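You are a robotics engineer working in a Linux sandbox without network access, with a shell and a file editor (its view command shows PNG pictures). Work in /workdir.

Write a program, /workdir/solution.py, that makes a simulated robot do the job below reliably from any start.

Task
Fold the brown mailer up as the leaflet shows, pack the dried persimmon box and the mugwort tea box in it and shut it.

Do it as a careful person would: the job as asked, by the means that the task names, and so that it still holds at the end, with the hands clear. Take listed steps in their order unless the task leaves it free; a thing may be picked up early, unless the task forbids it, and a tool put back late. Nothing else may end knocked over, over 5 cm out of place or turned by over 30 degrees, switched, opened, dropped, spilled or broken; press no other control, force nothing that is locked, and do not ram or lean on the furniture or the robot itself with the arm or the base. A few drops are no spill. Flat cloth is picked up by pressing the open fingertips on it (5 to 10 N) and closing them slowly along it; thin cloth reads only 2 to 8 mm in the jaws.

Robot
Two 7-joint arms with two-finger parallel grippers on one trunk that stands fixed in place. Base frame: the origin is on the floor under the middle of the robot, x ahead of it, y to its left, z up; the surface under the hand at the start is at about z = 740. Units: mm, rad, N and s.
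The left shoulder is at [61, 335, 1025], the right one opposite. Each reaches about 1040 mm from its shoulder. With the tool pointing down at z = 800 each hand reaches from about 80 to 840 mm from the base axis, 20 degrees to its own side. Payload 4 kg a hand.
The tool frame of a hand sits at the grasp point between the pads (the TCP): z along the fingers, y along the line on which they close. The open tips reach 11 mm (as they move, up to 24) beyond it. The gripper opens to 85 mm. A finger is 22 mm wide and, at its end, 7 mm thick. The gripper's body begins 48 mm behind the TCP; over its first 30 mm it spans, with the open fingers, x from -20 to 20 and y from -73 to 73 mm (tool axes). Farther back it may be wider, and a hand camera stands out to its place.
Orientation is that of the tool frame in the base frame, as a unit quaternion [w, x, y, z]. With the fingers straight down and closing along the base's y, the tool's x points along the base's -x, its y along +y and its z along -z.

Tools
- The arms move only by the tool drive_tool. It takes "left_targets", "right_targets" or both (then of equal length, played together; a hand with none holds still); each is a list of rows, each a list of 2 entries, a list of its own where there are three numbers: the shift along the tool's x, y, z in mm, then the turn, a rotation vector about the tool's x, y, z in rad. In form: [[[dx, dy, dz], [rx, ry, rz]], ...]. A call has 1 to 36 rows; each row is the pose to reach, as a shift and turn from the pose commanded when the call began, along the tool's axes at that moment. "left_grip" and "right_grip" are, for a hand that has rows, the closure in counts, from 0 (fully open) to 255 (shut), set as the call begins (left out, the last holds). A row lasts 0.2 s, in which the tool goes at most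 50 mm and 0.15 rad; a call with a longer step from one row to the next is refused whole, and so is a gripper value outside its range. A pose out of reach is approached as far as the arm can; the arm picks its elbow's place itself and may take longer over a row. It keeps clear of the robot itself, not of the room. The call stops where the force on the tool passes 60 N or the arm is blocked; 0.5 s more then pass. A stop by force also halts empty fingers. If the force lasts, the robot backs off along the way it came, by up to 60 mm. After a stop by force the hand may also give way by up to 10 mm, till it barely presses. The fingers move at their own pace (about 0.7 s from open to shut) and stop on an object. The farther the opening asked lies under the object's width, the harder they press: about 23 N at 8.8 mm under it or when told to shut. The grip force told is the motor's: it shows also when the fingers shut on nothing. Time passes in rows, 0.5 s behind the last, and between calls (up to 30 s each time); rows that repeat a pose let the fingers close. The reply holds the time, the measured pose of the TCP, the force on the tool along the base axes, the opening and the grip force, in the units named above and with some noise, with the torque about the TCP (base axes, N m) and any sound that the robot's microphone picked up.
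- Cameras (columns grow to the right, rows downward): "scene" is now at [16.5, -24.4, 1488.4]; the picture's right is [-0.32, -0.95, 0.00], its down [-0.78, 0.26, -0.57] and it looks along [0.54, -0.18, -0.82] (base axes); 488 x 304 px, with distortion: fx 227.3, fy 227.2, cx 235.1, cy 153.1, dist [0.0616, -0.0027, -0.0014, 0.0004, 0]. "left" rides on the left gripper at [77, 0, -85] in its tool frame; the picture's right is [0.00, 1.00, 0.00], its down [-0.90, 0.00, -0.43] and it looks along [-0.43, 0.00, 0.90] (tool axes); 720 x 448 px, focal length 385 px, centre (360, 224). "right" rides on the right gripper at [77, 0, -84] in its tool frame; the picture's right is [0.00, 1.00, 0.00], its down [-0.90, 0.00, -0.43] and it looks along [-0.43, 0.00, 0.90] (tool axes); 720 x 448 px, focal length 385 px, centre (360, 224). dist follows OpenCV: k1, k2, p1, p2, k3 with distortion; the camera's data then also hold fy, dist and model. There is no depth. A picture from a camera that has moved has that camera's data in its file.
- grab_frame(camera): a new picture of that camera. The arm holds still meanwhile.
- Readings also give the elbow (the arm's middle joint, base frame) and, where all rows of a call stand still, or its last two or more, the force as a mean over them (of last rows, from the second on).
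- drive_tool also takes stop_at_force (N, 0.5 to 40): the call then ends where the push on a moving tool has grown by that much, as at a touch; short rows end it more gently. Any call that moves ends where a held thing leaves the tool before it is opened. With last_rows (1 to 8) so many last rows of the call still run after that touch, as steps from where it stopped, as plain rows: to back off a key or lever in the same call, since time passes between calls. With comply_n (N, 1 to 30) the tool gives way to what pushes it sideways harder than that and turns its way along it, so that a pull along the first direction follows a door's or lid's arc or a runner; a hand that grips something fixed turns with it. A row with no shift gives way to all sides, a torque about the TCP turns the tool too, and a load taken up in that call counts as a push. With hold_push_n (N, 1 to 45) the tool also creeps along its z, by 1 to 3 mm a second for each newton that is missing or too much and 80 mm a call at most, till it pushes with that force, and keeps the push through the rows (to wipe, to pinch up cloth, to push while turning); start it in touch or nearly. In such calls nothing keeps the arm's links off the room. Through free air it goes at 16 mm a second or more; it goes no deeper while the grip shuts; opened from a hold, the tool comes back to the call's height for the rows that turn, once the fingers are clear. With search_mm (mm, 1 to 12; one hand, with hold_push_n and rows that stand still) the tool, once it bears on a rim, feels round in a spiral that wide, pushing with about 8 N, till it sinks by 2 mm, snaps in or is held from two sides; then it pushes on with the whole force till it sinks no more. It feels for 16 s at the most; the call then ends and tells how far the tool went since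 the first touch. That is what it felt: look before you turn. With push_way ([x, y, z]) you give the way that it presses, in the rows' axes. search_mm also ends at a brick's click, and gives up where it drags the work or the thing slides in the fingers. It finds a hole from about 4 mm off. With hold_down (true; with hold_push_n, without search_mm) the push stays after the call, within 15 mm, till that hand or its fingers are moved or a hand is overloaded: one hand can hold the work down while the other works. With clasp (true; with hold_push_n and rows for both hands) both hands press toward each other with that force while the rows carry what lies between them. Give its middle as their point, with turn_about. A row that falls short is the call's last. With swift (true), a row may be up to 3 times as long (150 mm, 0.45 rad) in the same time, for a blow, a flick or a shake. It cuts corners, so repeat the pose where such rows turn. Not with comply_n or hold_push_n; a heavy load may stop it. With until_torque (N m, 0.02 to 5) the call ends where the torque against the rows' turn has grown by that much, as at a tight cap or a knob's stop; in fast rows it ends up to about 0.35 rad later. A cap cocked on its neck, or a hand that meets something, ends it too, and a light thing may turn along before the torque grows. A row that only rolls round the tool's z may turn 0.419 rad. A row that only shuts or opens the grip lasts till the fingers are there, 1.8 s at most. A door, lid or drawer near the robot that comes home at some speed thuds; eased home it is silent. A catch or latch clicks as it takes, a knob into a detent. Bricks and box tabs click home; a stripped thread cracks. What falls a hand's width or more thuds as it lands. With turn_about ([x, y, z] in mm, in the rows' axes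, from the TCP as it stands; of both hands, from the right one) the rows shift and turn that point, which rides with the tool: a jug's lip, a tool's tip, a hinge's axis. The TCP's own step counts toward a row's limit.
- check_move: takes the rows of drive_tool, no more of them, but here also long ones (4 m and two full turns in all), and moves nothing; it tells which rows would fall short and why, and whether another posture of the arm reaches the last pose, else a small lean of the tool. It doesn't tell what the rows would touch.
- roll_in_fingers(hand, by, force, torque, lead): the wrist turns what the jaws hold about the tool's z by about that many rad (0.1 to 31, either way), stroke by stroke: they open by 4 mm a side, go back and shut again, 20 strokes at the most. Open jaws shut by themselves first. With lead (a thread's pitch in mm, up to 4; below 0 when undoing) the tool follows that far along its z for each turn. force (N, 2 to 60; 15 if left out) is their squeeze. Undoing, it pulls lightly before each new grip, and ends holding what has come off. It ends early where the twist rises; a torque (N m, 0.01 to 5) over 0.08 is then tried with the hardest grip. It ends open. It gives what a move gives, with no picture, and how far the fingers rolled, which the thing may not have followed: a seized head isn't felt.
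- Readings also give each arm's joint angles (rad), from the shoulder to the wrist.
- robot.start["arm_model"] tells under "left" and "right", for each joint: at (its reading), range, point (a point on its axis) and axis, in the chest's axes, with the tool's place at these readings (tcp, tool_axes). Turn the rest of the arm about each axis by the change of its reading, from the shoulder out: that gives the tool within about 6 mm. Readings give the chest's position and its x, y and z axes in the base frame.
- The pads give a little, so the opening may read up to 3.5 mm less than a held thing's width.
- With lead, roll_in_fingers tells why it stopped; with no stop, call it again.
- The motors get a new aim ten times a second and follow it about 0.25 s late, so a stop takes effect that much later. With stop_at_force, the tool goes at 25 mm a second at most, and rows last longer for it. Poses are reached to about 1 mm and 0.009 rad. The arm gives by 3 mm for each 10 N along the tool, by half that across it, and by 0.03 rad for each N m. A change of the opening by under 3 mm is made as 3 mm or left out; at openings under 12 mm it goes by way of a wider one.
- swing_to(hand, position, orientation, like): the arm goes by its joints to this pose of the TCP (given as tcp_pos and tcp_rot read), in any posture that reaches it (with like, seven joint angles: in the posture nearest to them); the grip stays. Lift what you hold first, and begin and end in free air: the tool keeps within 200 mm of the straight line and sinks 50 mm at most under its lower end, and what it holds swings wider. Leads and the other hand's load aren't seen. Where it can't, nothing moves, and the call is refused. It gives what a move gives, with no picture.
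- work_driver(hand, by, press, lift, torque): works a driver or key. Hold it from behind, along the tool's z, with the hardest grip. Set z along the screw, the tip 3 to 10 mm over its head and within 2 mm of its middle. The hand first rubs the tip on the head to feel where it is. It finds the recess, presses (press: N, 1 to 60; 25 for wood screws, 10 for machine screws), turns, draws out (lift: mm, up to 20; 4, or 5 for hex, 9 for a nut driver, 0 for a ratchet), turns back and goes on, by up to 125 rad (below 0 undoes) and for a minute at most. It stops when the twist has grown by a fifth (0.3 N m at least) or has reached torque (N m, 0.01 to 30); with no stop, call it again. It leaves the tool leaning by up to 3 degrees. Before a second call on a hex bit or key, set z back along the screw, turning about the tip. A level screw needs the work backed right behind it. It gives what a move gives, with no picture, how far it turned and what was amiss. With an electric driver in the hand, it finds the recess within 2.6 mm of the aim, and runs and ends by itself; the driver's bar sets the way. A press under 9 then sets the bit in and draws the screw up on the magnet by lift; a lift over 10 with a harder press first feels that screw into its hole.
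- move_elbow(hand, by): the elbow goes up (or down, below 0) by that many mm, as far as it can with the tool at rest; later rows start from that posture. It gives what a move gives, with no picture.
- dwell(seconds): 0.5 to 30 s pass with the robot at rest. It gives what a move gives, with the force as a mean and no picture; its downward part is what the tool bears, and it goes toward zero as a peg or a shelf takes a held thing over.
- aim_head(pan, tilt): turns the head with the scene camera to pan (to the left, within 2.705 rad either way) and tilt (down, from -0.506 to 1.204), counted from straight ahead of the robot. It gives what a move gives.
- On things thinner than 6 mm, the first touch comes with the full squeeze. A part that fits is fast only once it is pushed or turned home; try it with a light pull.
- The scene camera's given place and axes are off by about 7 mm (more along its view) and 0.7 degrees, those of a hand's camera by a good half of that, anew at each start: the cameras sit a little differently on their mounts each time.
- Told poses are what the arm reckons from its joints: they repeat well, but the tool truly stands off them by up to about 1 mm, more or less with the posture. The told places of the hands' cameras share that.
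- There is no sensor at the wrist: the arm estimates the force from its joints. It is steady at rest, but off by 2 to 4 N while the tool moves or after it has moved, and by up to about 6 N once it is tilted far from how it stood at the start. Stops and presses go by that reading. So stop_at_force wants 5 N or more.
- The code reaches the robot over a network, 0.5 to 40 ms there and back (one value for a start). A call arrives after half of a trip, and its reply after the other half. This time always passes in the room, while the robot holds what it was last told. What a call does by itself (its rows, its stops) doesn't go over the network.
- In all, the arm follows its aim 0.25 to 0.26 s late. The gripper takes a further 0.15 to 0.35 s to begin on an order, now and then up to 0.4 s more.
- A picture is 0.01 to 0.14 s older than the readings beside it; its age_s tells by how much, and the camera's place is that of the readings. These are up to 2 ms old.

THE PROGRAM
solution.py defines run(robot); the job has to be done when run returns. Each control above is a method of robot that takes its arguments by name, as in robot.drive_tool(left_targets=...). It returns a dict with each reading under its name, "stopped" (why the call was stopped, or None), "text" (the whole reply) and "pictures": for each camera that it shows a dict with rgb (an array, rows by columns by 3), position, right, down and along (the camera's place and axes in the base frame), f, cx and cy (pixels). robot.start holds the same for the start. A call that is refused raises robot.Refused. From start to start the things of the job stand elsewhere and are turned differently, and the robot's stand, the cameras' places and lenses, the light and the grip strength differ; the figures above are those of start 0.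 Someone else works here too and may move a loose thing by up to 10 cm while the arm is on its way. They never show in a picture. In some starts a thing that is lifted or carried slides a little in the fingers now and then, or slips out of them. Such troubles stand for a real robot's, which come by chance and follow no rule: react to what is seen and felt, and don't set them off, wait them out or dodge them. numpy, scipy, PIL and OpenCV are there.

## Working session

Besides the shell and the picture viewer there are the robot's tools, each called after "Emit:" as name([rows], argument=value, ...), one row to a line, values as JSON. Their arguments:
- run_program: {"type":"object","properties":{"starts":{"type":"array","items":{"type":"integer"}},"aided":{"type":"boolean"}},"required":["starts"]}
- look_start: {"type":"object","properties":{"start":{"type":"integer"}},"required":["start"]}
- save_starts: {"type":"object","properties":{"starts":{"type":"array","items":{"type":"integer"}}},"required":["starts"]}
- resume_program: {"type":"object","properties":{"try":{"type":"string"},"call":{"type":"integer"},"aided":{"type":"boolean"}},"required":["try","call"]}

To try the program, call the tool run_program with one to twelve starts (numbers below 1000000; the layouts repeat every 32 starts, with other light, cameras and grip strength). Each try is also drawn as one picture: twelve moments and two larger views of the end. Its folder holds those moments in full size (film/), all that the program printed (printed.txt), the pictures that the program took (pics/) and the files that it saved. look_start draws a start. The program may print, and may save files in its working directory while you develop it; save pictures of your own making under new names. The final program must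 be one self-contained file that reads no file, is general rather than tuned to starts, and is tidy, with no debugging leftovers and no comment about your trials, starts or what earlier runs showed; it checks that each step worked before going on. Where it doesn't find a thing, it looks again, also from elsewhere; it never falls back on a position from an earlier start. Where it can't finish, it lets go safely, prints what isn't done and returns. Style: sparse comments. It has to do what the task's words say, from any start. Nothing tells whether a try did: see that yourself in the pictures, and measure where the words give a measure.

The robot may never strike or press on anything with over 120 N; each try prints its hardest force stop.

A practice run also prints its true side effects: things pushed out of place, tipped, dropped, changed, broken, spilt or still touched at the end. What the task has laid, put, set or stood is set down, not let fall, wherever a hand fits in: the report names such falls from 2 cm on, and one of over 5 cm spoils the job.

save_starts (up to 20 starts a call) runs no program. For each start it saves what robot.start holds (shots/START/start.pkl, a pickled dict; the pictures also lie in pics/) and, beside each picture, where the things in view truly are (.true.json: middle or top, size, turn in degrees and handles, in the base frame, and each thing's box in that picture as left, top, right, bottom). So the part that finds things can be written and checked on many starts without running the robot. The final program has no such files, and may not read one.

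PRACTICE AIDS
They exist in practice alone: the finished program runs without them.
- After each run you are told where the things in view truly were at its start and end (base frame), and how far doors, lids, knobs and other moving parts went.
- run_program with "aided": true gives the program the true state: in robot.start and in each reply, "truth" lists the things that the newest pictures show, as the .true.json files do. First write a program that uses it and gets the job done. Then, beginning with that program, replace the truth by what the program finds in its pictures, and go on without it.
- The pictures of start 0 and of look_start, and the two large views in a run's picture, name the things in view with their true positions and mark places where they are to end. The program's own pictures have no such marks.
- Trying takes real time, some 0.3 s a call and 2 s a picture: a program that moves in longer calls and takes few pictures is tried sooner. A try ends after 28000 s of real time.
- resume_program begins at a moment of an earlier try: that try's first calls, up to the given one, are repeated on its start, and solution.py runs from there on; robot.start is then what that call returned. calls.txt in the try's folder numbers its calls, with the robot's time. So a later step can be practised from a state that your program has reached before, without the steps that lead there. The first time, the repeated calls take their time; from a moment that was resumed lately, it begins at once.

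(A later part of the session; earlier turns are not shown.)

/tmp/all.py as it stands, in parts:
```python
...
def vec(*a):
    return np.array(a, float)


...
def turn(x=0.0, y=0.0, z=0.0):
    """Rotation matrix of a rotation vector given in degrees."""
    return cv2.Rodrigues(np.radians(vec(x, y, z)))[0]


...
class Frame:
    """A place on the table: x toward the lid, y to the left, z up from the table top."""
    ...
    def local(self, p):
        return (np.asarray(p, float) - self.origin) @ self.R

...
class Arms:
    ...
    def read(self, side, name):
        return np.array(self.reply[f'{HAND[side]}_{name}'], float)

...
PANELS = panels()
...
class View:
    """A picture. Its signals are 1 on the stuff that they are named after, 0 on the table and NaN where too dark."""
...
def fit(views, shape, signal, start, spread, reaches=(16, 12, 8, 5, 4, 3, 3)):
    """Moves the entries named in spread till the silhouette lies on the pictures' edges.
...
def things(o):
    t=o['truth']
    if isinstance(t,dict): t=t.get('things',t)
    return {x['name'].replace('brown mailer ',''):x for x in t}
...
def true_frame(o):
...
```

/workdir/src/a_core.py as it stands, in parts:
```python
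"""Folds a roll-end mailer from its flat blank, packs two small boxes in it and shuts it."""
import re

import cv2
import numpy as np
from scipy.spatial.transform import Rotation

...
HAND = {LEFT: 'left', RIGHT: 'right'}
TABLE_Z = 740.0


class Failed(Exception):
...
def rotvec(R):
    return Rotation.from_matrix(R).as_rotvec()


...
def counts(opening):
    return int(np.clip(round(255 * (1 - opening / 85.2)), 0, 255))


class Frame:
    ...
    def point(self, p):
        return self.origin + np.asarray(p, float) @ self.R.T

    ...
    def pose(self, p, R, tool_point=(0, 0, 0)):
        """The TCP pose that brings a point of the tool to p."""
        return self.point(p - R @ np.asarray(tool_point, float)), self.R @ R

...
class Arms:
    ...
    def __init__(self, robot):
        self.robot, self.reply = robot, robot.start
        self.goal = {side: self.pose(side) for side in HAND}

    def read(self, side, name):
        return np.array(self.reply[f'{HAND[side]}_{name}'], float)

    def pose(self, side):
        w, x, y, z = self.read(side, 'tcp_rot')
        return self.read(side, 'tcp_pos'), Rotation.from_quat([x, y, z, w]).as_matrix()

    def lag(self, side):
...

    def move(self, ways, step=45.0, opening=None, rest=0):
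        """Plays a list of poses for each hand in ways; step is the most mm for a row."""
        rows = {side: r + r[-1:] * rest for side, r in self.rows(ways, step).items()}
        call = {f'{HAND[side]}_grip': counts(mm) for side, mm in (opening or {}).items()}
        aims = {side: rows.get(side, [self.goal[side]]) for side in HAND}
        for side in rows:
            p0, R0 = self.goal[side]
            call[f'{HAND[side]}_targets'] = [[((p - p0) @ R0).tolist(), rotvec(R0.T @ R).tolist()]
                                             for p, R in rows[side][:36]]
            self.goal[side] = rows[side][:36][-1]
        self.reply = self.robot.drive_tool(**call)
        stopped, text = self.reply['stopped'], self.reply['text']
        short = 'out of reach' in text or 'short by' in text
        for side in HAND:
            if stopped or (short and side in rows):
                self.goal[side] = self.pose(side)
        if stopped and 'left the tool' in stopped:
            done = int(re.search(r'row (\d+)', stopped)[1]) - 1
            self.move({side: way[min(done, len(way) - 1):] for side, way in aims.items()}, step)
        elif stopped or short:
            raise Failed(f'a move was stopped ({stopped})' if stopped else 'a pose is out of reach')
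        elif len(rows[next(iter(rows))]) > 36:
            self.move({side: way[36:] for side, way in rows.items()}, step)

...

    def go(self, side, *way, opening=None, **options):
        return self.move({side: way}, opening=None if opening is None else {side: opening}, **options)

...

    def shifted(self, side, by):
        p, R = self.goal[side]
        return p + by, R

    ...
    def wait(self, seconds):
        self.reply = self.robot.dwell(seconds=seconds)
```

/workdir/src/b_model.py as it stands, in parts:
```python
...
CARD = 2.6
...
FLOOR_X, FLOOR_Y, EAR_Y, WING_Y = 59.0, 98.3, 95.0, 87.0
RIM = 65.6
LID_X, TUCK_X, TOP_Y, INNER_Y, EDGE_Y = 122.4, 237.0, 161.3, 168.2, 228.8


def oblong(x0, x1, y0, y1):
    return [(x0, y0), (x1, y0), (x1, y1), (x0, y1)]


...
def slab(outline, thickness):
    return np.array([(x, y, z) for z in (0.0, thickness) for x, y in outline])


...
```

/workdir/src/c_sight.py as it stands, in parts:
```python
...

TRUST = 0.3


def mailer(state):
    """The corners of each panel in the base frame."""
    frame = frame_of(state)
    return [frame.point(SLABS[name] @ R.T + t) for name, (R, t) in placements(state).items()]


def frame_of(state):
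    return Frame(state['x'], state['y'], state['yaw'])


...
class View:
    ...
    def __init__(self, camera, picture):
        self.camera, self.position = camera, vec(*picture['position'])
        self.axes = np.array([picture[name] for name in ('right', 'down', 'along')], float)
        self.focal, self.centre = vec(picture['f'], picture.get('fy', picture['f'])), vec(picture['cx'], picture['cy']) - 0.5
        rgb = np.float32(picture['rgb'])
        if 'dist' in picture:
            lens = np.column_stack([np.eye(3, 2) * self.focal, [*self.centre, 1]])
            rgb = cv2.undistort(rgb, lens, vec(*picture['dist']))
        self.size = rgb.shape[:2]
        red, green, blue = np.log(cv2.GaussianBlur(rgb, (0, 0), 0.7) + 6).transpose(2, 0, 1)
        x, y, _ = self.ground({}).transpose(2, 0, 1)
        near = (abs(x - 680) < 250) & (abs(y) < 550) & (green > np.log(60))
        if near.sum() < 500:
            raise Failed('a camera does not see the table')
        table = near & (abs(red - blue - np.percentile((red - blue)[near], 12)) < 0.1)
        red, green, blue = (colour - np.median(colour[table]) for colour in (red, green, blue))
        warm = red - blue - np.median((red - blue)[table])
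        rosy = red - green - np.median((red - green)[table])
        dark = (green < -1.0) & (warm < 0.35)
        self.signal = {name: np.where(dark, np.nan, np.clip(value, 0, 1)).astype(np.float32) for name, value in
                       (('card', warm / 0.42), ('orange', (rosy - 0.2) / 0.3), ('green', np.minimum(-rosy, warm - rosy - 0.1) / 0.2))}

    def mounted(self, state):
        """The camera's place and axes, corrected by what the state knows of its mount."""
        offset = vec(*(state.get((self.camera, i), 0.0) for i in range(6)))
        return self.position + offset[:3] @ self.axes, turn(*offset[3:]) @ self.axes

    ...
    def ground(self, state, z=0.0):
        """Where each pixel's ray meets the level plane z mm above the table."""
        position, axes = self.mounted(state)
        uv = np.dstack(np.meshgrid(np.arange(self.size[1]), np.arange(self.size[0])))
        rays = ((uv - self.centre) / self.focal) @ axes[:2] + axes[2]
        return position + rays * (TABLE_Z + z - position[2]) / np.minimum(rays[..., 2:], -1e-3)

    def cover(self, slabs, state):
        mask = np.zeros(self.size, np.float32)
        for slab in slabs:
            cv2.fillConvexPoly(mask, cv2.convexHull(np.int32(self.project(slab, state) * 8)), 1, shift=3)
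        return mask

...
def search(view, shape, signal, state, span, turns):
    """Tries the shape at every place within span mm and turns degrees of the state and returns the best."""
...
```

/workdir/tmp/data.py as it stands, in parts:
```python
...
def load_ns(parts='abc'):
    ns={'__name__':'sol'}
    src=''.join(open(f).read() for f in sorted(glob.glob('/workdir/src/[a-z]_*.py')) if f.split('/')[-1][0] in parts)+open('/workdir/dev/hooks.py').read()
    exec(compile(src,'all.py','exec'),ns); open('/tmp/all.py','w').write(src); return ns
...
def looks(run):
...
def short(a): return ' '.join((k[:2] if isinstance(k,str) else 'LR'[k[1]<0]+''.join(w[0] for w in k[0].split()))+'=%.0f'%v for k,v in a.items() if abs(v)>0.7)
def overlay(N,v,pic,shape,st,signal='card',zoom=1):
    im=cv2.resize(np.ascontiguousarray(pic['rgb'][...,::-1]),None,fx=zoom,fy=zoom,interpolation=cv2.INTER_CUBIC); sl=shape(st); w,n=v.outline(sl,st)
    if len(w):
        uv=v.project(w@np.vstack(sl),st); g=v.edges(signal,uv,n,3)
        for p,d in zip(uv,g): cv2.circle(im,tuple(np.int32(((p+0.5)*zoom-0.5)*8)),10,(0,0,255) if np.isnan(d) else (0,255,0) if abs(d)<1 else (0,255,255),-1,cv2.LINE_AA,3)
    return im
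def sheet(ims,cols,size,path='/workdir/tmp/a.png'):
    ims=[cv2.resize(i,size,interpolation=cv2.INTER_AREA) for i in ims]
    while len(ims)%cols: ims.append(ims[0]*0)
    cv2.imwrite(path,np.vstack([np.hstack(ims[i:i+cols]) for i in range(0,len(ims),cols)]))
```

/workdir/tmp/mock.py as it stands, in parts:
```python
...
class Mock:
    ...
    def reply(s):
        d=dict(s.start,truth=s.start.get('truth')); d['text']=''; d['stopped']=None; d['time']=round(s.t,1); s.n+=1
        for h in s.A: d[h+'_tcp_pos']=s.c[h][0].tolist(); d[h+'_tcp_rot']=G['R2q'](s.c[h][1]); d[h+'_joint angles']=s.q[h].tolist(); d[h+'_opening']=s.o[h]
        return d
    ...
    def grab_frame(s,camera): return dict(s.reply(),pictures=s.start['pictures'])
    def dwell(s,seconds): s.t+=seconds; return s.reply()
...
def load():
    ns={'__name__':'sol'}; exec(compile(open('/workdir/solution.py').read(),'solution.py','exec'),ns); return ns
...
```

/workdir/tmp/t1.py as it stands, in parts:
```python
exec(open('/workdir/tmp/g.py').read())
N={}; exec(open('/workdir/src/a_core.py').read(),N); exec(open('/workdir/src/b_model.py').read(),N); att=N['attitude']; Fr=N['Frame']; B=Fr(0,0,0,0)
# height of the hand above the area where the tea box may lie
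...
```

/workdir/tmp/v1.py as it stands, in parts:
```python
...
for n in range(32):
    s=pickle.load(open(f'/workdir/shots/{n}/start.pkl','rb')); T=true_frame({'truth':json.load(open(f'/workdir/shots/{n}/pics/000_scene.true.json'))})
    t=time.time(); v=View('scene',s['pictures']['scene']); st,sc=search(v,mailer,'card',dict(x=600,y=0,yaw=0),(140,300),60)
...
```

```bash
cd /workdir; cat > tmp/v7.py <<'E'
import sys,time,os; sys.path.insert(0,'/workdir/tmp')
from data import *
N=load_ns(); globals().update({k:v for k,v in N.items() if not k.startswith('__')})
np.set_printoptions(precision=2,suppress=True,linewidth=170)
out={}
for run in sorted(glob.glob('/workdir/runs/053*')):
  run=run.split('/')[-1]; L=looks(run)
  if len(L)<14: continue
  F=true_frame({'truth':list({t['name']:t for d in L for t in things(d).values()}.values())})
  base={'x':F.origin[0],'y':F.origin[1],'yaw':F.yaw}
  for c in('left','right'):
    V=[View(c,d['pic']) for d in L if d['camera']==c]
    sp={(c,i):s for i,s in enumerate((2.5,2.5,8,.3,.3,.3))}; sp.update(x=20,y=20,yaw=5)
    st,mm=fit(V,mailer,'card',base,sp); e=lambda s:np.array([s[k]-base[k] for k in('x','y','yaw')])
    print(run[4:],c[0],'all',e(st),np.array([st[c,i] for i in range(6)]),'| per view',*[(e(fit([v],mailer,'card',st,dict(x=9,y=9,yaw=3),(5,4,3))[0])-e(st))[:2].round(1) for v in V])
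    out[run,c]=V,base,st
pickle.dump({k:(b,s) for k,(V,b,s) in out.items()},open('/workdir/tmp/c53.pkl','wb'))
import itertools
for tr in(0.3,0.08):
 N['TRUST']=tr
 for sub in((2,5),(2,5,3),(2,5,1),(2,5,0),(2,6,1),(2,5,3,0),(1,2,3,6)):
  E=[];D=[]
  for (run,c),(V,base,full) in out.items():
    sp={(c,i):s for i,s in enumerate((2.5,2.5,8,.3,.3,.3))}; sp.update(x=20,y=20,yaw=5)
    st,mm=fit([V[i] for i in sub],mailer,'card',{k:full[k] for k in base},sp,(12,6,4,3)); s2=fit([V[2]],mailer,'card',st,dict(x=9,y=9,yaw=3),(5,4,3))[0]
    E.append([s2[k]-base[k] for k in base]); D.append([s2[k]-full[k] for k in base])
  print(tr,sub,'rms vs truth',np.sqrt(np.mean(np.square(E),0)),'max',np.abs(E).max(0),'vs full',np.sqrt(np.mean(np.square(D),0)))
E
python3 tmp/v7.py
```

```text
start0 l all [-0.84 -0.37  0.05] [ 0.25  0.13  2.29 -0.03  0.12 -0.15] | per view [ 0.  -0.3] [-0.1  0. ] [-0.1 -0.3] [ 0. -0.] [0.3 0.3] [-0.1 -0.2] [0.2 0.2]
start0 r all [-0.81  0.55  0.1 ] [-0.28 -2.45  3.29  0.13 -0.    0.05] | per view [-0.1  0.3] [-0.   0.1] [ 0.4 -0.1] [-0.1  0.2] [-0.2 -0.3] [-0.1  0.2] [ 0.  -0.2]
start1 l all [-1.08  1.13 -0.09] [-2.7  -0.26 -6.06  0.22  0.06 -0.32] | per view [-0.3 -0.6] [-0.1  0.2] [0.1 0.1] [ 0.2 -0.1] [-0.3 -0.3] [0.2 0.2] [0.1 0.2]
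start1 r all [0.37 1.43 0.04] [-2.17  1.45  5.17 -0.17  0.09 -0.18] | per view [-0.1 -0.1] [-0.1 -0.3] [-0.1  0.2] [-0.2  0.2] [ 0.2 -0.3] [-0.1  0.1] [ 0.2 -0.1]
start12 l all [-0.33 -1.66 -0.04] [-0.4  -2.99 -1.96  0.6   0.23 -0.05] | per view [-0.5  0. ] [-0.5 -0.2] [ 0.3 -0.9] [ 0.1 -0.1] [0.  0.6] [ 0.4 -0.3] [0.3 0.7]
start12 r all [-2.12 -1.15  0.26] [-2.28 -0.05  2.72 -0.22  0.03 -0.19] | per view [-0.1  0.8] [-0.2  0.6] [0.6 0.8] [ 0.1 -0.1] [ 0.2 -0.6] [-0.1  0.4] [ 0.  -0.5]
start16 l all [ 0.1  -0.34 -0.07] [-3.27  1.37  3.78  0.26  0.04  0.06] | per view [-0.4 -0.2] [0.  0.1] [0.2 0.5] [ 0.2 -0.4] [-0.3 -0. ] [0.1 0. ] [0.  0.1]
start16 r all [-1.07 -0.83  0.14] [-0.53  0.12 -4.65  0.67  0.6  -0.1 ] | per view [-0.3 -0. ] [-0.1  0.2] [ 0.1 -0. ] [-0.1  0.3] [ 0.  -0.3] [-0.5  0. ] [ 0.3 -0.1]
start19 l all [-0.19 -0.18 -0.08] [ 4.96 -0.56 -0.26  0.17 -0.36 -0.02] | per view [0.1 0. ] [-0.2 -0.3] [0.1 0.2] [ 0.2 -0.2] [-0.2 -0. ] [-0.1 -0.2] [0.1 0.1]
start19 r all [-0.49 -0.05  0.05] [-2.64 -1.01 -0.24  0.32 -0.29 -0.14] | per view [-1.   0.5] [-0.1 -0.5] [-0.4  0.5] [0.1 0.2] [ 0.4 -0.3] [-0.5  0.1] [ 0.5 -0.2]
start9 l all [ 0.58 -0.73  0.05] [ 0.13  3.28  3.41  0.31  0.18 -0.38] | per view [-0.1 -0.3] [-0.1  0.1] [-0.1  0. ] [ 0.4 -0.3] [0.1 0.2] [-0.2 -0. ] [0.2 0.2]
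start9 r all [-0.81 -0.04  0.02] [-1.16  1.28  7.53 -0.19  0.05 -0.07] | per view [-0.2  0.1] [-0.2  0.1] [0.4 0.2] [-0.1  0.1] [-0.3 -0.4] [0.3 0.3] [-0.2 -0.5]
0.3 (2, 5) rms vs truth [0.92 1.   0.21] max [2.03 2.37 0.47] vs full [0.26 0.3  0.15]
0.3 (2, 5, 3) rms vs truth [0.86 1.01 0.19] max [1.65 2.44 0.38] vs full [0.33 0.34 0.14]
0.3 (2, 5, 1) rms vs truth [0.94 1.03 0.22] max [2.1  2.55 0.55] vs full [0.22 0.35 0.16]
0.3 (2, 5, 0) rms vs truth [0.8  0.98 0.1 ] max [1.55 2.3  0.23] vs full [0.31 0.3  0.09]
0.3 (2, 6, 1) rms vs truth [0.92 0.84 0.3 ] max [2.07 1.41 0.66] vs full [0.24 0.17 0.24]
0.3 (2, 5, 3, 0) rms vs truth [0.8  0.98 0.1 ] max [1.53 2.38 0.23] vs full [0.33 0.36 0.09]
0.3 (1, 2, 3, 6) rms vs truth [0.82 0.9  0.21] max [1.64 1.92 0.39] vs full [0.24 0.28 0.14]
0.08 (2, 5) rms vs truth [0.93 1.   0.22] max [2.03 2.49 0.49] vs full [0.28 0.31 0.17]
0.08 (2, 5, 3) rms vs truth [0.88 1.01 0.19] max [1.83 2.53 0.34] vs full [0.29 0.36 0.13]
0.08 (2, 5, 1) rms vs truth [0.94 1.04 0.2 ] max [2.08 2.66 0.56] vs full [0.24 0.36 0.14]
0.08 (2, 5, 0) rms vs truth [0.83 0.99 0.12] max [1.66 2.45 0.26] vs full [0.27 0.33 0.09]
0.08 (2, 6, 1) rms vs truth [0.87 0.87 0.23] max [1.98 1.75 0.6 ] vs full [0.2  0.15 0.16]
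0.08 (2, 5, 3, 0) rms vs truth [0.83 0.99 0.12] max [1.64 2.47 0.26] vs full [0.3  0.38 0.09]
0.08 (1, 2, 3, 6) rms vs truth [0.81 0.9  0.19] max [1.69 2.04 0.43] vs full [0.22 0.27 0.1 ]
```

```bash
cd /workdir; python3 - <<'E'
p='/workdir/src/c_sight.py'; s=open(p).read()
s=s.replace('''        offset = vec(*(state.get((self.camera, i), 0.0) for i in range(6)))
        return self.position + offset[:3] @ self.axes, turn(*offset[3:]) @ self.axes''','''        offset = vec(*(state.get((self.camera, i), 0.0) for i in range(9)))
        return self.position + offset[:3] + offset[3:6] @ self.axes, turn(*offset[6:]) @ self.axes''')
s=s.replace("TRUST = 0.3\n","TRUST = 0.2\nCAMERA_SPREAD = (1, 1, 1, 2.5, 2.5, 8, 0.3, 0.3, 0.3)\n")
s+='''

def prefers(view, shape, state, other, edge):
    """Above 0 where the picture shows state rather than other, judged on the table where their silhouettes differ."""
    change = cv2.morphologyEx(view.cover(shape(state), state) - view.cover(shape(other), other), cv2.MORPH_OPEN, np.ones((1, 1)))
    change *= edge.local(view.ground(state))[..., 0] > 15
    return np.nansum(change * (2 * view.signal['card'] - 1)), np.sum(abs(change))
'''
open(p,'w').write(s)
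E
cat > tmp/v8.py <<'E'
import sys,time,os; sys.path.insert(0,'/workdir/tmp')
from data import *
N=load_ns(); globals().update({k:v for k,v in N.items() if not k.startswith('__')})
np.set_printoptions(precision=1,suppress=True,linewidth=170)
def expect(step,s,count):
    if step=='raise_back': return {'back':(76,6),'lid':(-7,3),('wing',-1):(6,3)}
    if step=='raise_front': return {'front':(77,6)}
    if step=='fold_ears': return {'back':(63,5),'front':(65,5),('front ear',s):(89,4),('back ear',s):(89,4)}
    if step=='peel': return {('top',s):(2,2),('inner',s):(16,10)}
    if step=='hold_ears': return {'back':(92,2),'front':(92,2),'lid':(-11,3),('outer',s):(42,6),('top',s):(3,3),('inner',s):(19,5)}
    if step=='crease_side': return {('outer',s):(47,6),('top',s):(53,6),('inner',s):(20,6)}
    if step=='roll_side' and count<2: return {'back':(89,2),'front':(89,2),'lid':(-9,3),**{(n,-s if count==0 else s):(a,1) for n,a in(('outer',89.6),('top',93),('inner',87))}}
    if step=='fold_wing': return {'back':(91,2),'lid':(-6,3),'tuck':(80,5),('wing',s):(96,4)}
    if step=='shut_lid': return {'lid':(89,3),'tuck':(91,1)}
    return {}
ims=[]
for run in sys.argv[1:]:
    L=looks(run)
    if run=='049_start12': L=[d for d in L if d['n']<168]+looks('052_start12')
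    else: L=[d for d in L if d['n']<(166 if run[-1] in'3' or run[-2:]=='t5' else 172)]
    T=true_frame(L[0]); V=[View(d['camera'],d['pic']) for d in L[:4]]
    sp=dict(x=20,y=20,yaw=5); sp.update({(c,i):s for c in('left','right') for i,s in enumerate(CAMERA_SPREAD)})
    st,mm=fit(V,mailer,'card',dict(x=T.origin[0],y=T.origin[1],yaw=T.yaw),sp); print(run,np.array([st['x']-T.origin[0],st['y']-T.origin[1],st['yaw']-T.yaw]),*[np.array([st[c,i] for i in range(3)]) for c in('left','right')])
    edge=Frame(470 if run=='049_start3' else 420,0,0); folds={}; rolls=0; last=None
    for d in L[4:]:
        s=1 if d['camera']=='left' else -1
        if 'brown mailer' not in things(d) or np.linalg.norm(np.array(d['pic']['position'])[:2]-d['box'][:2])>300 or d['pic']['position'][2]<1000: continue
        F=true_frame(d); v=View(d['camera'],d['pic']); ex=expect(d['step'],s,rolls) if d['step']!=last or d['step']=='fold_wing' else {}; rolls+=d['step']=='roll_side'; last=d['step']
        if d['step']=='square_up': st.update(x=d['box'][0],y=d['box'][1],yaw=d['box'][2])
        res=[]
        for f in([{**folds,**ex},folds] if ex else [folds]):
            res.append(fit([v],mailer,'card',{**{k:x for k,x in st.items() if k not in PANELS},**{k:a for k,(a,_) in f.items()}},dict(x=4,y=4,yaw=1.5,**{})|{k:g for k,(_,g) in f.items()}))
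        folds.update(ex); st,mm=res[0]
        print(d['n'],d['camera'][0],d['step'][:11].ljust(11),np.array([st['x']-F.origin[0],st['y']-F.origin[1],st['yaw']-F.yaw]),mm,*((res[1][1],np.int32(prefers(v,mailer,res[0][0],res[1][0],edge))) if ex else ()),short({k:st[k] for k in ex}))
        ims.append(overlay(N,v,d['pic'],mailer,st)[:330,60:660])
sheet(ims[2:22],4,(480,264))
E
python3 tmp/v8.py 049_start12 049_start3 049_start5 049_start25
```

```text
049_start12 [-0.8 -1.5  0.2] [-0.8  0.7 -0.4] [ 0.8 -0.7 -0.1]
14 r square_up   [-1.3 -0.6  0.2] 690 
20 r square_up   [-0.9 -1.1  0.2] 720 
26 r square_up   [-1.2 -1.   0.1] 740 
50 r raise_back  [-1.2 -1.   0.1] 635 445 [14822 16524] ba=75 li=-5 Rw=6
57 r raise_front [-0.6 -1.9  0. ] 690 615 [516 601] fr=78
70 r fold_ears   [-0.9 -1.5  0.2] 740 550 [4091 4706] ba=62 fr=65 Rfe=89 Rbe=89
77 l hold_floor  [-0.3 -1.4  0.2] 410 
90 l fold_ears   [-0.3 -1.5  0.1] 625 355 [3246 4021] ba=62 fr=64 Lfe=89 Lbe=89
97 l peel        [-0.9 -1.1  0.2] 635 460 [ 962 1360] Lt=2 Li=16
109 l hold_ears   [ 0.2 -1.9  0.1] 920 400 [24310 28996] ba=92 fr=92 li=-10 Lo=38 Lt=3 Li=18
119 l crease_side [ 0.3 -0.7  0.1] 585 500 [627 830] Lo=51 Lt=53 Li=20
135 r roll_side   [-0.3 -1.6 -0.1] 890 695 [3861 6628] ba=88 fr=88 li=-9 Lo=90 Lt=93 Li=87
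142 r peel        [ 0.1 -1.8  0. ] 935 780 [ 931 1261] Rt=2 Ri=16
154 r crease_side [-0.1 -2.1 -0. ] 570 410 [18168 20671] Ro=52 Rt=52 Ri=19
170 r             [ 0.2 -2.3 -0. ] 490 
175 l steady      [ 0.9 -1.3  0.4] 690 
188 l pack        [ 0.7 -1.3  0.5] 665 
195 r release     [ 0.5 -2.   0.3] 415 
212 r pack        [-0.2 -2.   0.3] 395 
229 r fold_wing   [-0.1 -1.   0.1] 665 195 [19096 20751] ba=91 li=-7 tu=81 Rw=96
236 l release     [-0.6 -1.5 -0. ] 870 
245 l fold_wing   [-0.5 -2.   0.1] 955 805 [3553 3986] ba=91 li=-6 tu=82 Lw=96
261 l shut_lid    [ 0.  -0.9  0.2] 1075 840 [6828 7126] li=84 tu=91
262 r shut_lid    [-0.2 -0.5  0.2] 685 
049_start3 [ 0.1  0.5 -0.2] [ 0.4 -0.   0.3] [-0.4  0.  -0.1]
14 r square_up   [-0.1  0.2 -0.3] 730 
20 r square_up   [ 0.   0.1 -0.4] 715 
44 r raise_back  [-0.1 -0.4 -0.3] 665 450 [15486 16858] ba=75 li=-5 Rw=6
51 r raise_front [ 0.5 -0.2 -0.2] 670 605 [515 556] fr=77
64 r fold_ears   [ 0.2  0.1 -0.2] 750 580 [3840 4354] ba=62 fr=64 Rfe=89 Rbe=89
71 l hold_floor  [-0.4  0.4 -0.3] 410 
84 l fold_ears   [ 0.2  0.6 -0.2] 515 380 [2796 3679] ba=63 fr=65 Lfe=89 Lbe=89
91 l peel        [-0.   1.4 -0.3] 520 340 [ 767 1651] Lt=2 Li=16
103 l hold_ears   [ 0.   0.4 -0.2] 830 340 [23782 28323] ba=92 fr=92 li=-10 Lo=39 Lt=3 Li=18
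113 l crease_side [ 0.1  1.9 -0.4] 535 400 [1365 3283] Lo=52 Lt=52 Li=19
129 r roll_side   [ 1.4  0.  -0.3] 875 710 [2302 4576] ba=88 fr=88 li=-9 Lo=90 Lt=93 Li=87
136 r peel        [ 0.1 -1.2 -0.6] 885 750 [ 887 1164] Rt=2 Ri=15
148 r crease_side [ 1.1 -0.8 -0.3] 585 395 [18135 20009] Ro=52 Rt=50 Ri=18
164 r roll_side   [ 0.6 -0.  -0.4] 740 450 [3573 3751] ba=89 fr=89 li=-9 Ro=89 Rt=93 Ri=87
049_start5 [ 0.5  0.3 -0.1] [-0.1 -0.  -0.2] [ 0.1  0.  -0.4]
14 r square_up   [-0.3  0.3 -0.1] 725 
20 r square_up   [-0.   0.4 -0. ] 720 
44 r raise_back  [-0.4  0.2  0.1] 525 450 [15779 17184] ba=76 li=-5 Rw=7
51 r raise_front [-0.2  0.3 -0.1] 495 440 [508 648] fr=79
64 r fold_ears   [-0.2  0.3 -0.2] 640 435 [4023 6655] ba=63 fr=65 Rfe=89 Rbe=89
71 l hold_floor  [ 0.5  0.6 -0.1] 400 
84 l fold_ears   [ 0.7  0.6 -0.2] 490 340 [3826 4545] ba=64 fr=65 Lfe=89 Lbe=89
91 l peel        [0.7 2.1 0.1] 565 295 [ 836 1897] Lt=2 Li=18
103 l hold_ears   [ 1.   1.3 -0.1] 830 360 [24123 28491] ba=91 fr=92 li=-9 Lo=38 Lt=3 Li=18
113 l crease_side [ 1.   0.7 -0.2] 495 425 [ 833 1191] Lo=51 Lt=53 Li=20
129 r roll_side   [ 1.3  0.1 -0.5] 805 580 [4486 7566] ba=89 fr=88 li=-3 Lo=90 Lt=93 Li=87
136 r peel        [ 0.6 -0.5 -0.5] 815 675 [ 855 1352] Rt=2 Ri=15
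148 r crease_side [ 1.6 -0.6 -0.6] 485 320 [19479 22502] Ro=52 Rt=53 Ri=20
164 r roll_side   [ 1.1  0.7 -0.6] 555 420 [4046 4213] ba=91 fr=89 li=-3 Ro=90 Rt=93 Ri=87
049_start25 [-0.4 -0.4 -0. ] [ 1.  -0.   0.2] [-1.   0.  -0.2]
14 r square_up   [-29.2  -2.8   7.6] 70 
20 r square_up   [-0.9 -0.  -0. ] 705 
26 r square_up   [-0.9  0.1 -0.1] 730 
50 r raise_back  [-0.9  0.3  0. ] 640 440 [14266 17039] ba=76 li=-5 Rw=5
57 r raise_front [-0.6 -0.1 -0. ] 625 575 [368 413] fr=78
70 r fold_ears   [-0.4  0.   0. ] 730 570 [3890 4623] ba=63 fr=65 Rfe=89 Rbe=89
77 l hold_floor  [-0.4 -0.3 -0.2] 425 
90 l fold_ears   [-0.6 -0.5 -0.2] 500 355 [3201 4003] ba=63 fr=66 Lfe=89 Lbe=89
97 l peel        [-0.7 -0.5 -0.1] 510 325 [ 780 1654] Lt=2 Li=17
109 l hold_ears   [-0.4  0.4 -0. ] 865 375 [24385 28505] ba=92 fr=92 li=-10 Lo=39 Lt=3 Li=19
119 l crease_side [ 0.1  0.2 -0.3] 520 385 [1046 2033] Lo=52 Lt=51 Li=18
135 r roll_side   [-0.5 -0.4  0.3] 795 645 [3843 6422] ba=88 fr=88 li=-9 Lo=90 Lt=93 Li=87
142 r peel        [-0.7 -0.7 -0.1] 840 675 [1104 1399] Rt=2 Ri=17
154 r crease_side [ 0.1 -1.2  0.3] 530 380 [20010 21325] Ro=52 Rt=52 Ri=19
170 r roll_side   [-0.4 -0.8  0. ] 620 440 [3873 4068] ba=89 fr=88 li=-9 Ro=89 Rt=93 Ri=87
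```

View /workdir/tmp/a.png

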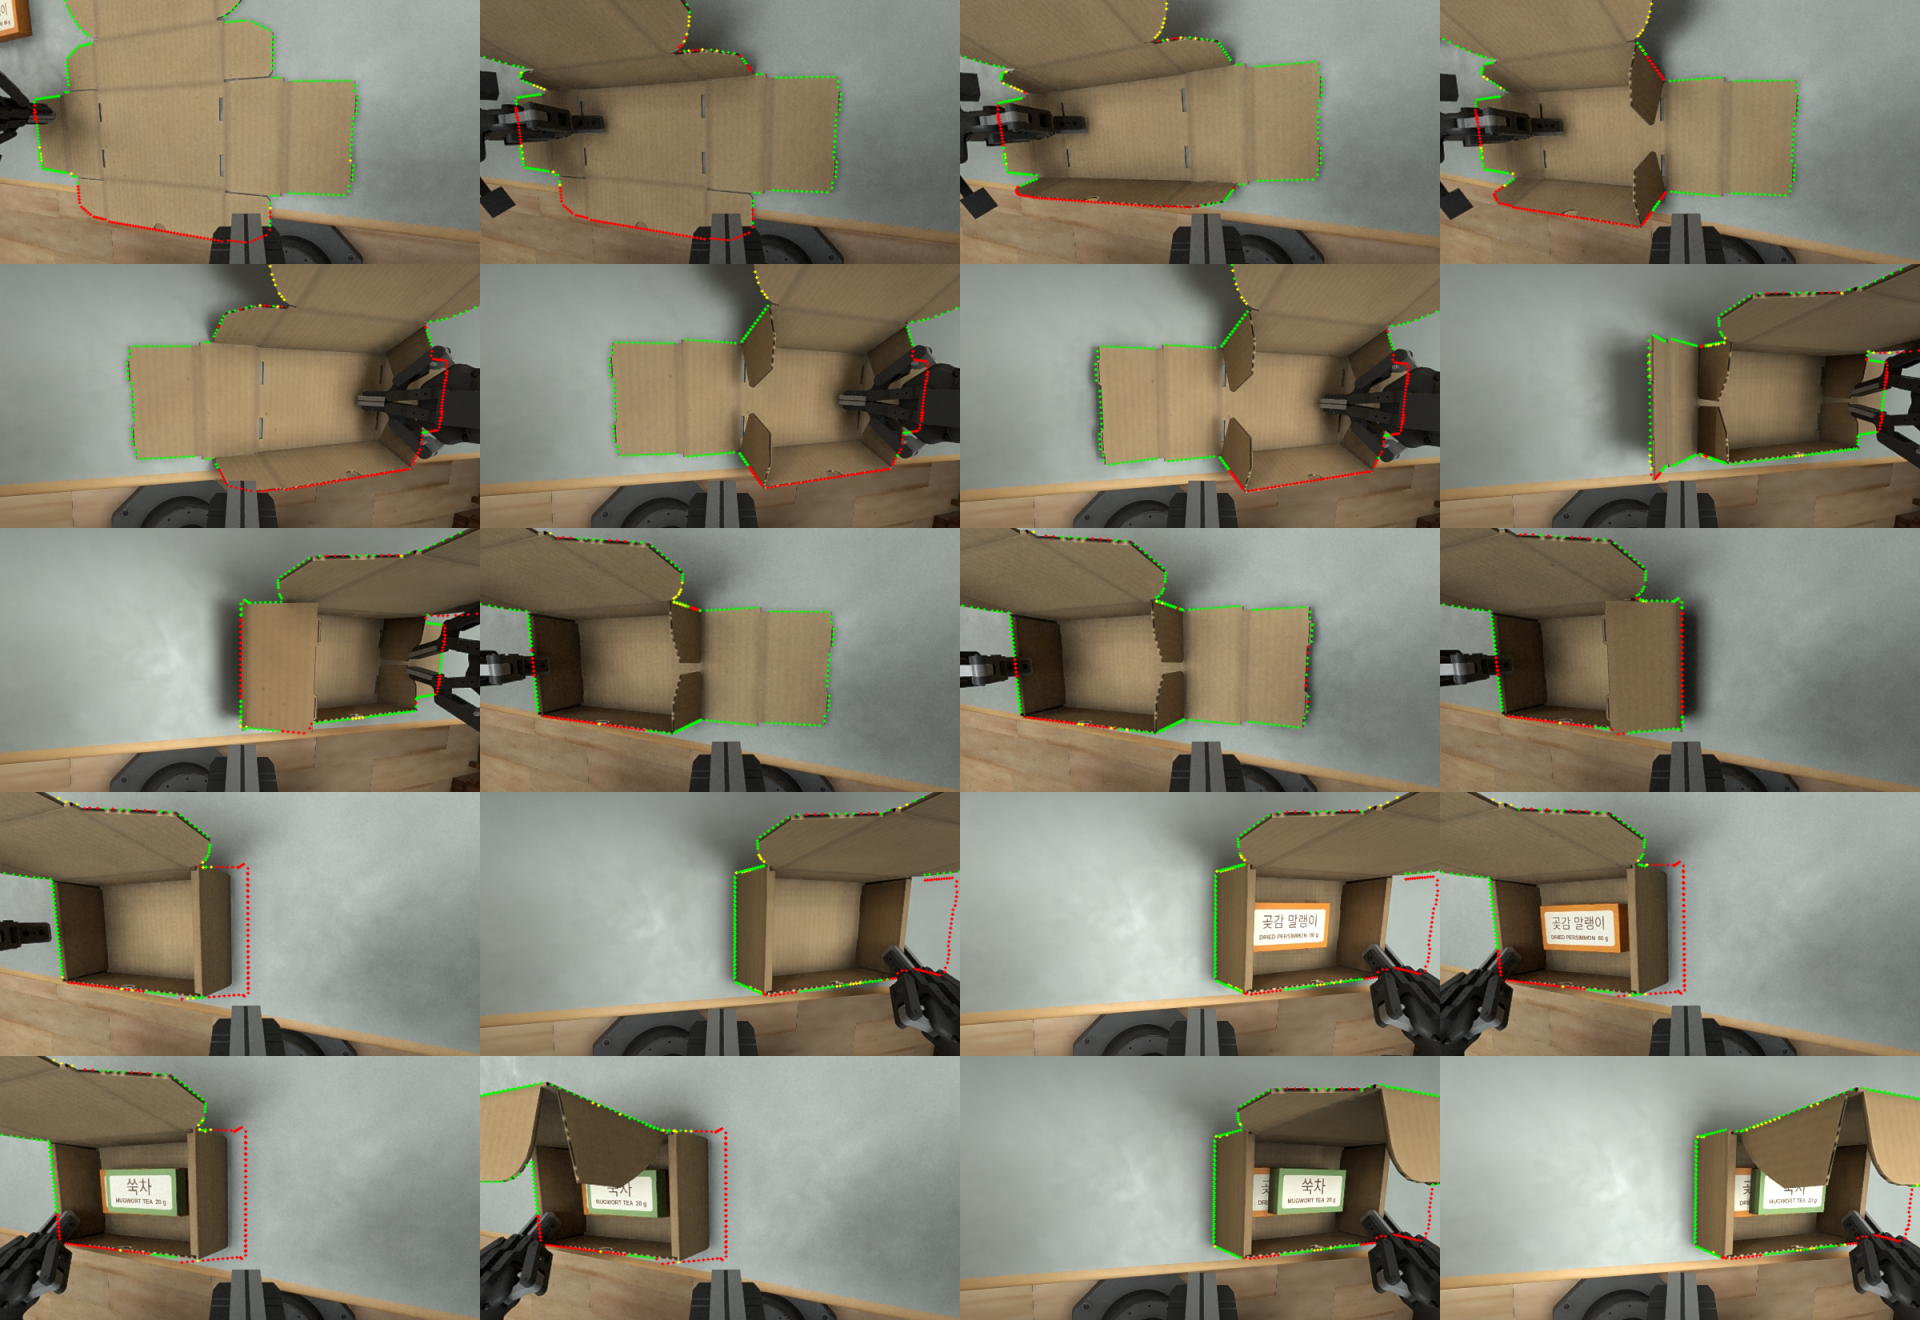

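```bash
cd /workdir; cp -r src tmp/src_aided; cp dev/hooks.py tmp/hooks_aided.py; python3 - <<'E'
p='/workdir/src/a_core.py'; s=open(p).read()
s=s.replace('import re\n','import re\nfrom collections import namedtuple\nfrom contextlib import suppress\nfrom functools import partial\n')
s=s.replace('''        self.robot, self.reply = robot, robot.start
        self.goal''','''        self.robot, self.reply = robot, robot.start
        self.error = {side: np.zeros(3) for side in HAND}
        self.goal''')
s=s.replace('''        return self.read(side, 'tcp_pos'), Rotation.from_quat([x, y, z, w]).as_matrix()
''','''        return self.read(side, 'tcp_pos') + self.error[side], Rotation.from_quat([x, y, z, w]).as_matrix()

    def correct(self, side, error):
        """Takes into account by how much the tool truly stands off its readings."""
        self.goal[side] = self.shifted(side, error - self.error[side])
        self.error[side] = error
''')
i=s.index("    def move(self"); j=s.index("    def go(self")
s=s[:i]+'''    def move(self, ways, step=45.0, opening=None, rest=0, touch=None, carrying=False):
        """Plays a list of poses for each hand, at most step mm a row; tells whether a touch of that force ended it."""
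        rows = {side: r + r[-1:] * rest for side, r in self.rows(ways, step).items()}
        aims = {side: rows.get(side, [self.goal[side]]) for side in HAND}
        call = {f'{HAND[side]}_grip': counts(mm) for side, mm in (opening or {}).items()}
        if touch:
            call['stop_at_force'] = touch
        for side in rows:
            p0, R0 = self.goal[side]
            call[f'{HAND[side]}_targets'] = [[((p - p0) @ R0).tolist(), rotvec(R0.T @ R).tolist()]
                                             for p, R in rows[side][:MOST_ROWS]]
        self.call(self.robot.drive_tool, **call)
        stopped, text = self.reply['stopped'], self.reply['text']
        short = 'out of reach' in text or 'short by' in text
        for side in HAND:
            self.goal[side] = self.pose(side) if stopped or (short and side in rows) else aims[side][:MOST_ROWS][-1]
        if stopped and 'left the tool' in stopped and not carrying:
            # Card that springs out from between the jaws ends a call too.
            done = int(re.search(r'row (\\d+)', stopped)[1]) - 1
            return self.move({side: way[min(done, len(way) - 1):] for side, way in aims.items()}, step, touch=touch)
        if short or (stopped and not touch):
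            raise Failed(f'a move was stopped ({stopped})' if stopped else 'a pose is out of reach')
        if not stopped and max(map(len, rows.values())) > MOST_ROWS:
            return self.move({side: way[MOST_ROWS:] for side, way in rows.items()}, step, touch=touch, carrying=carrying)
        return bool(stopped)

    def swing(self, side, pose):
        """Goes to a pose by the joints, into the posture with the elbow up that the job is done in."""
        x, y, z, w = Rotation.from_matrix(pose[1]).as_quat()
        self.call(self.robot.swing_to, hand=HAND[side], position=(pose[0] - self.error[side]).tolist(),
                  orientation=[w, x, y, z], like=[0.0, 0.6, 0.0, 1.2, 0.0, 1.3, -1.5])
        self.goal[side] = self.pose(side) if self.reply['stopped'] else pose

    def raise_elbow(self, side):
        self.call(self.robot.move_elbow, hand=HAND[side], by=100)

'''+s[j:]
s=s.replace('''    def read(self, side, name):''','''    def call(self, control, **arguments):
        try:
            self.reply = control(**arguments)
        except self.robot.Refused as refusal:
            raise Failed(f'a move was refused ({refusal})') from refusal

    def read(self, side, name):''')
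s=s.replace("self.reply = self.robot.dwell(seconds=seconds)","self.call(self.robot.dwell, seconds=seconds)")
s=s.replace("TABLE_Z = 740.0\n","TABLE_Z = 740.0\nMOST_ROWS = 36\n")
s=s.replace('''    def shifted(self, side, by):''','''    def grips(self, side, least, most):
        return least < self.read(side, 'opening') < most

    def shifted(self, side, by):''')
open(p,'w').write(s)

p='/workdir/src/c_sight.py'; s=open(p).read()
s=s[:s.index("def prefers")].rstrip()+'\n'
s=s.replace("green < -1.0","green < -1.4")
s=s.replace('''def frame_of(state):''','''def block(corners):
    """The shape of a rigid thing that lies on a level."""
    return lambda state: [frame_of(state).point(corners)]


def frame_of(state):''')
s+='''

class Eyes:
    """Keeps what is known of the mailer, the table's edge and the hand cameras' mounts."""

    def __init__(self, robot):
        self.robot = robot
        self.mounts, self.folds, self.angles = {}, {}, {}
        self.box, self.edge = Frame(580, 0, 0), None

    def view(self, camera):
        return View(camera, self.robot.grab_frame(camera=camera)['pictures'][camera])

    def state(self, frame, folds=None):
        x, y, _ = frame.origin
        return dict(self.mounts, x=x, y=y, yaw=frame.yaw) | {name: angle for name, (angle, _) in (folds or {}).items()}

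    def scan(self):
        """Finds the mailer roughly with the head's camera."""
        for pan in (None, 0.0, 0.4, -0.4):
            if pan is not None:
                self.robot.aim_head(pan=pan, tilt=0.95)
            with suppress(Failed):
                state, score = search(self.view('scene'), mailer, 'card', self.state(self.box, self.folds), (140, 280), 60)
                if score > 0.28:
                    self.box = frame_of(state)
                    return
        raise Failed('the mailer is nowhere to be seen')

    def calibrate(self, views):
        """Fits the flat blank to pictures of both hands, which also tells how their cameras sit and where the table ends."""
        start, _ = search(views[-1], mailer, 'card', self.state(self.box), (112, 112), 24)
        start = {name: start[name] for name in ('x', 'y', 'yaw')}
        spread = {(camera, i): sigma for camera in HAND.values() for i, sigma in enumerate(CAMERA_SPREAD)}
        state, _ = fit(views, mailer, 'card', start, dict(spread, x=20, y=20, yaw=5), (24, 16, 12, 8, 5, 4, 3, 3))
        if sum(fit([view], mailer, 'card', state, {'x': 0.1}, (3,))[1] > 250 for view in views) < len(views) - 1:
            raise Failed('the pictures of the blank disagree')
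        self.mounts, self.box = {name: state[name] for name in spread}, frame_of(state)
        rim = block(slab(oblong(-300, RIM_WIDTH, -500, 500), 0))
        guesses = [search(view, rim, 'card', self.state(Frame(440, 0, 0)), (105, 0), 12) for view in views]
        state, seen = fit(views, rim, 'card', max(guesses, key=lambda guess: guess[1])[0], dict(x=20, yaw=5))
        if seen < 300:
            raise Failed("the table's edge is not to be seen")
        self.edge = frame_of(state)

    def locate(self, view, folds):
        start = self.state(self.box, folds)
        spread = dict(x=4, y=4, yaw=1.5) | {name: sigma for name, (_, sigma) in folds.items()}
        state, seen = fit([view], mailer, 'card', start, spread)
        elsewhere, score = search(view, mailer, 'card', start, (112, 112), 24)
        if score > search(view, mailer, 'card', state, (0, 0), 0)[1] + 0.15:
            state, seen = fit([view], mailer, 'card', elsewhere, spread)
        return state, seen

    def shortfall(self, view, state, expected, shares):
        """The fold, if any, that the picture shows to have gone only a share of its expected way."""
        on_table = self.edge.local(view.ground(state))[..., 0] > RIM_WIDTH + 3
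        evidence = np.nan_to_num(2 * view.signal['card'] - 1) * on_table
        shown, worst = view.cover(mailer(state), state), (120, {})
        for name, (angle, _) in expected.items():
            old = self.folds.get(name, (0, 0))[0]
            for share in shares if abs(angle - old) > 25 else ():
                short = old + share * (angle - old)
                change = (view.cover(mailer(state | {name: short}), state) - shown) * on_table
                support = np.sum(change * evidence)
                if support > max(worst[0], 0.3 * np.sum(abs(change))):
                    worst = support, {name: (short, 10)}
        return worst[1]

    def track(self, view, expected, shares):
        """Updates the mailer's place. Tells whether the expected folds are there, or None if it is not in the picture."""
        state, seen = self.locate(view, self.folds | expected)
        short = self.shortfall(view, state, expected, shares)
        if short or (expected and seen < 200):
            state, seen = max((self.locate(view, folds) for folds in (self.folds, self.folds | expected | short)),
                              key=lambda located: located[1])
            expected = None
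        if seen < 200:
            return None
        self.box, self.angles = frame_of(state), state
        self.folds.update(expected or {})
        return expected is not None

    def spot(self, view, item, level=0.0):
        """Where a small box lies at that level, and whether enough of it shows to trust this; None if it is not seen."""
        ground = view.ground(self.mounts, level + item.height)
        x, y, _ = self.edge.local(ground).transpose(2, 0, 1)
        mask = np.uint8((view.signal[item.colour] > 0.5) & (abs(x - 260) < 245) & (abs(y) < 680))
        count, labels = cv2.connectedComponents(cv2.dilate(mask, np.ones((7, 7))))
        rects = [cv2.minAreaRect(np.float32(ground[(labels == i) & (mask > 0)][:, :2])) for i in range(1, count)]
        rects = [(a * b, centre, angle + 90 * (a > b)) for centre, (a, b), angle in rects
                 if min(a, b) > 15 and item.width / 2 < max(a, b) < 1.5 * item.length]
        if not rects:
            return None
        _, centre, yaw = max(rects)
        outline = oblong(-item.width / 2, item.width / 2, -item.length / 2, item.length / 2)
        state, seen = fit([view], block(slab(outline, item.height) + (0, 0, level)), item.colour,
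                          self.state(Frame(*centre, yaw)), dict(x=15, y=15, yaw=15), (30, 16, 8, 5, 4))
        return frame_of(state), seen > item.length + item.width
'''
open(p,'w').write(s)
p='/workdir/src/b_model.py'; s=open(p).read()
s=s.replace("RIM = 65.6\n","")
s=s.replace("def oblong(","""RIM_WIDTH = 12.0

Item = namedtuple('Item', 'name colour length width height level')
PERSIMMONS = Item('dried persimmon box', 'orange', 120, 55, 20, CARD)
TEA = Item('mugwort tea box', 'green', 100, 50, 18, CARD + PERSIMMONS.height)


def oblong(""",1).replace("228.8\n\n\nRIM_WIDTH","228.8\nRIM_WIDTH")
open(p,'w').write(s)
E
grep -n "RIM\b" src/m_job.py
cat > tmp/v9.py <<'E'
import sys,time,os; sys.path.insert(0,'/workdir/tmp')
from data import *
N=load_ns(); globals().update({k:v for k,v in N.items() if not k.startswith('__')})
np.set_printoptions(precision=1,suppress=True,linewidth=170)
def rep(e,v,T):
    out=[]
    for it in(PERSIMMONS,TEA):
        r=e.spot(v,it); t=T[it.name]
        out.append('-' if r is None else f"{r[0].origin[:2]-t['centre'][:2]} {(r[0].yaw-t['yaw']+180)%180-90:.0f} {'ok' if r[1] else 'part'}")
    return out
for run in sorted(glob.glob('/workdir/runs/053*')):
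    run=run.split('/')[-1]; L=looks(run)
    if len(L)<14: continue
    T={t['name']:t for d in L for t in things(d).values()}; F=true_frame({'truth':list(T.values())})
    V=[View(d['camera'],d['pic']) for d in [L[i] for i in(0,7,2,12,9,5)]]
    e=Eyes(None); e.box=Frame(F.origin[0]+20,F.origin[1]-20,F.yaw+3); t=time.time(); e.calibrate(V)
    print(run,e.box.origin[:2]-F.origin[:2],round(e.box.yaw-F.yaw,2),'edge',e.edge.origin[:2],round(e.edge.yaw,2),round(time.time()-t,1),rep(e,V[0],T),rep(e,V[1],T))
e=Eyes(None); e.edge=Frame(420,0,0)
for n in range(32):
    s=pickle.load(open(f'/workdir/shots/{n}/start.pkl','rb')); T=things({'truth':json.load(open(f'/workdir/shots/{n}/pics/000_scene.true.json'))})
    e.edge=Frame(470 if T[TEA.name]['centre'][0]>700 else 420,0,0); print(n,rep(e,View('scene',s['pictures']['scene']),T),end=' | ' if n%2==0 else '\n')
E
python3 tmp/v9.py
```

```text
053_start0 [-0.8  0. ] 0.08 edge [419.6   0. ] 0.01 3.0 ['[-1.4  0.8] 0 ok', '-'] ['-', '[-1.2  1.4] -0 ok']
053_start1 [-0.2  1.2] 0.02 edge [420.4   0. ] 0.1 3.0 ['[-0.1  0.6] 1 ok', '-'] ['-', '[-0.6  1.8] 1 ok']
053_start12 [-0.9 -1.3] 0.16 edge [419.8   0. ] 0.0 3.1 ['[-1.5 -1.2] 0 ok', '-'] ['-', '[-1.6 -0.4] 0 ok']
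053_start16 [-0.5 -0.5] 0.01 edge [470.1   0. ] 0.04 3.1 ['[-0.3 -1.6] 1 ok', '-'] ['-', '[0.2 0. ] -0 ok']
053_start19 [-0.5  0.1] -0.04 edge [420.2   0. ] -0.04 3.0 ['[-0.5  0.7] 0 ok', '-'] ['-', '[-0.9  1. ] -1 ok']
053_start9 [-0.1 -0.4] -0.0 edge [420.6   0. ] -0.06 3.0 ['[-0.2  0.8] -0 ok', '-'] ['-', '[-1.1 -0.4] -0 ok']
0 ['[-1.4 -3.4] 24 part', '[ 4.8 -1.7] -15 part'] | 1 ['[ 210.6 -982.4] 50 part', '-']
2 ['[-7.4 -3.7] -1 part', '-'] | 3 ['-', '-']
4 ['[-48.  19.] -2 part', '[  7.1 -13.2] -11 part'] | 5 ['[  258.8 -1031.2] 53 part', '-']
6 ['[-4.1  7.5] -0 part', '[-38.7  30.8] -33 part'] | 7 ['[ 2.4 -2.8] -0 ok', '[-5.1 -1.1] -2 part']
8 ['[0.6 1.5] -0 part', '-'] | 9 ['[-11.4  13. ] 0 part', '[-8.5  6. ] -2 part']
10 ['[ 1.2 11.6] -0 part', '-'] | 11 ['[-34.7  -3.5] 33 part', '[-11.2  -1. ] -10 part']
12 ['-', '-'] | 13 ['[-15.6 -11.9] 1 part', '[-26.5   7.1] -13 part']
14 ['[  194.  -1000.7] 58 part', '-'] | 15 ['[ 3.1 -4.4] -0 part', '[-33.4  14. ] -22 part']
16 ['-', '-'] | 17 ['-', '-']
18 ['[-2.3  4.1] 2 part', '[-41.8  15.4] -19 part'] | 19 ['[  4.  -21.2] 1 part', '-']
20 ['[  206.  -1002.4] 53 ok', '-'] | 21 ['[-11.7  50.8] -4 part', '[-23.9  21.7] -31 part']
22 ['[-1.9 -2.3] 0 part', '[-21.3  11.6] -27 part'] | 23 ['[11.9  0.8] 1 part', '[-34.5   1.2] -2 part']
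24 ['[16.9  4.8] 2 ok', '[16.8 -8.7] -2 part'] | 25 ['[  220.3 -1010.2] 53 part', '-']
26 ['-', '[-31.3  -1.1] -32 part'] | 27 ['-', '-']
28 ['[ -7.  -14.6] 0 part', '[-12.4  -8.5] -11 part'] | 29 ['[-0.3 -1. ] 2 part', '[-8.9 -0.8] -18 part']
30 ['[ 6.1 -2.3] 3 ok', '[-8.7 -7. ] -32 part'] | 31 ['[-5.6 10. ] 13 part', '[-0.8  5. ] -3 ok']
```

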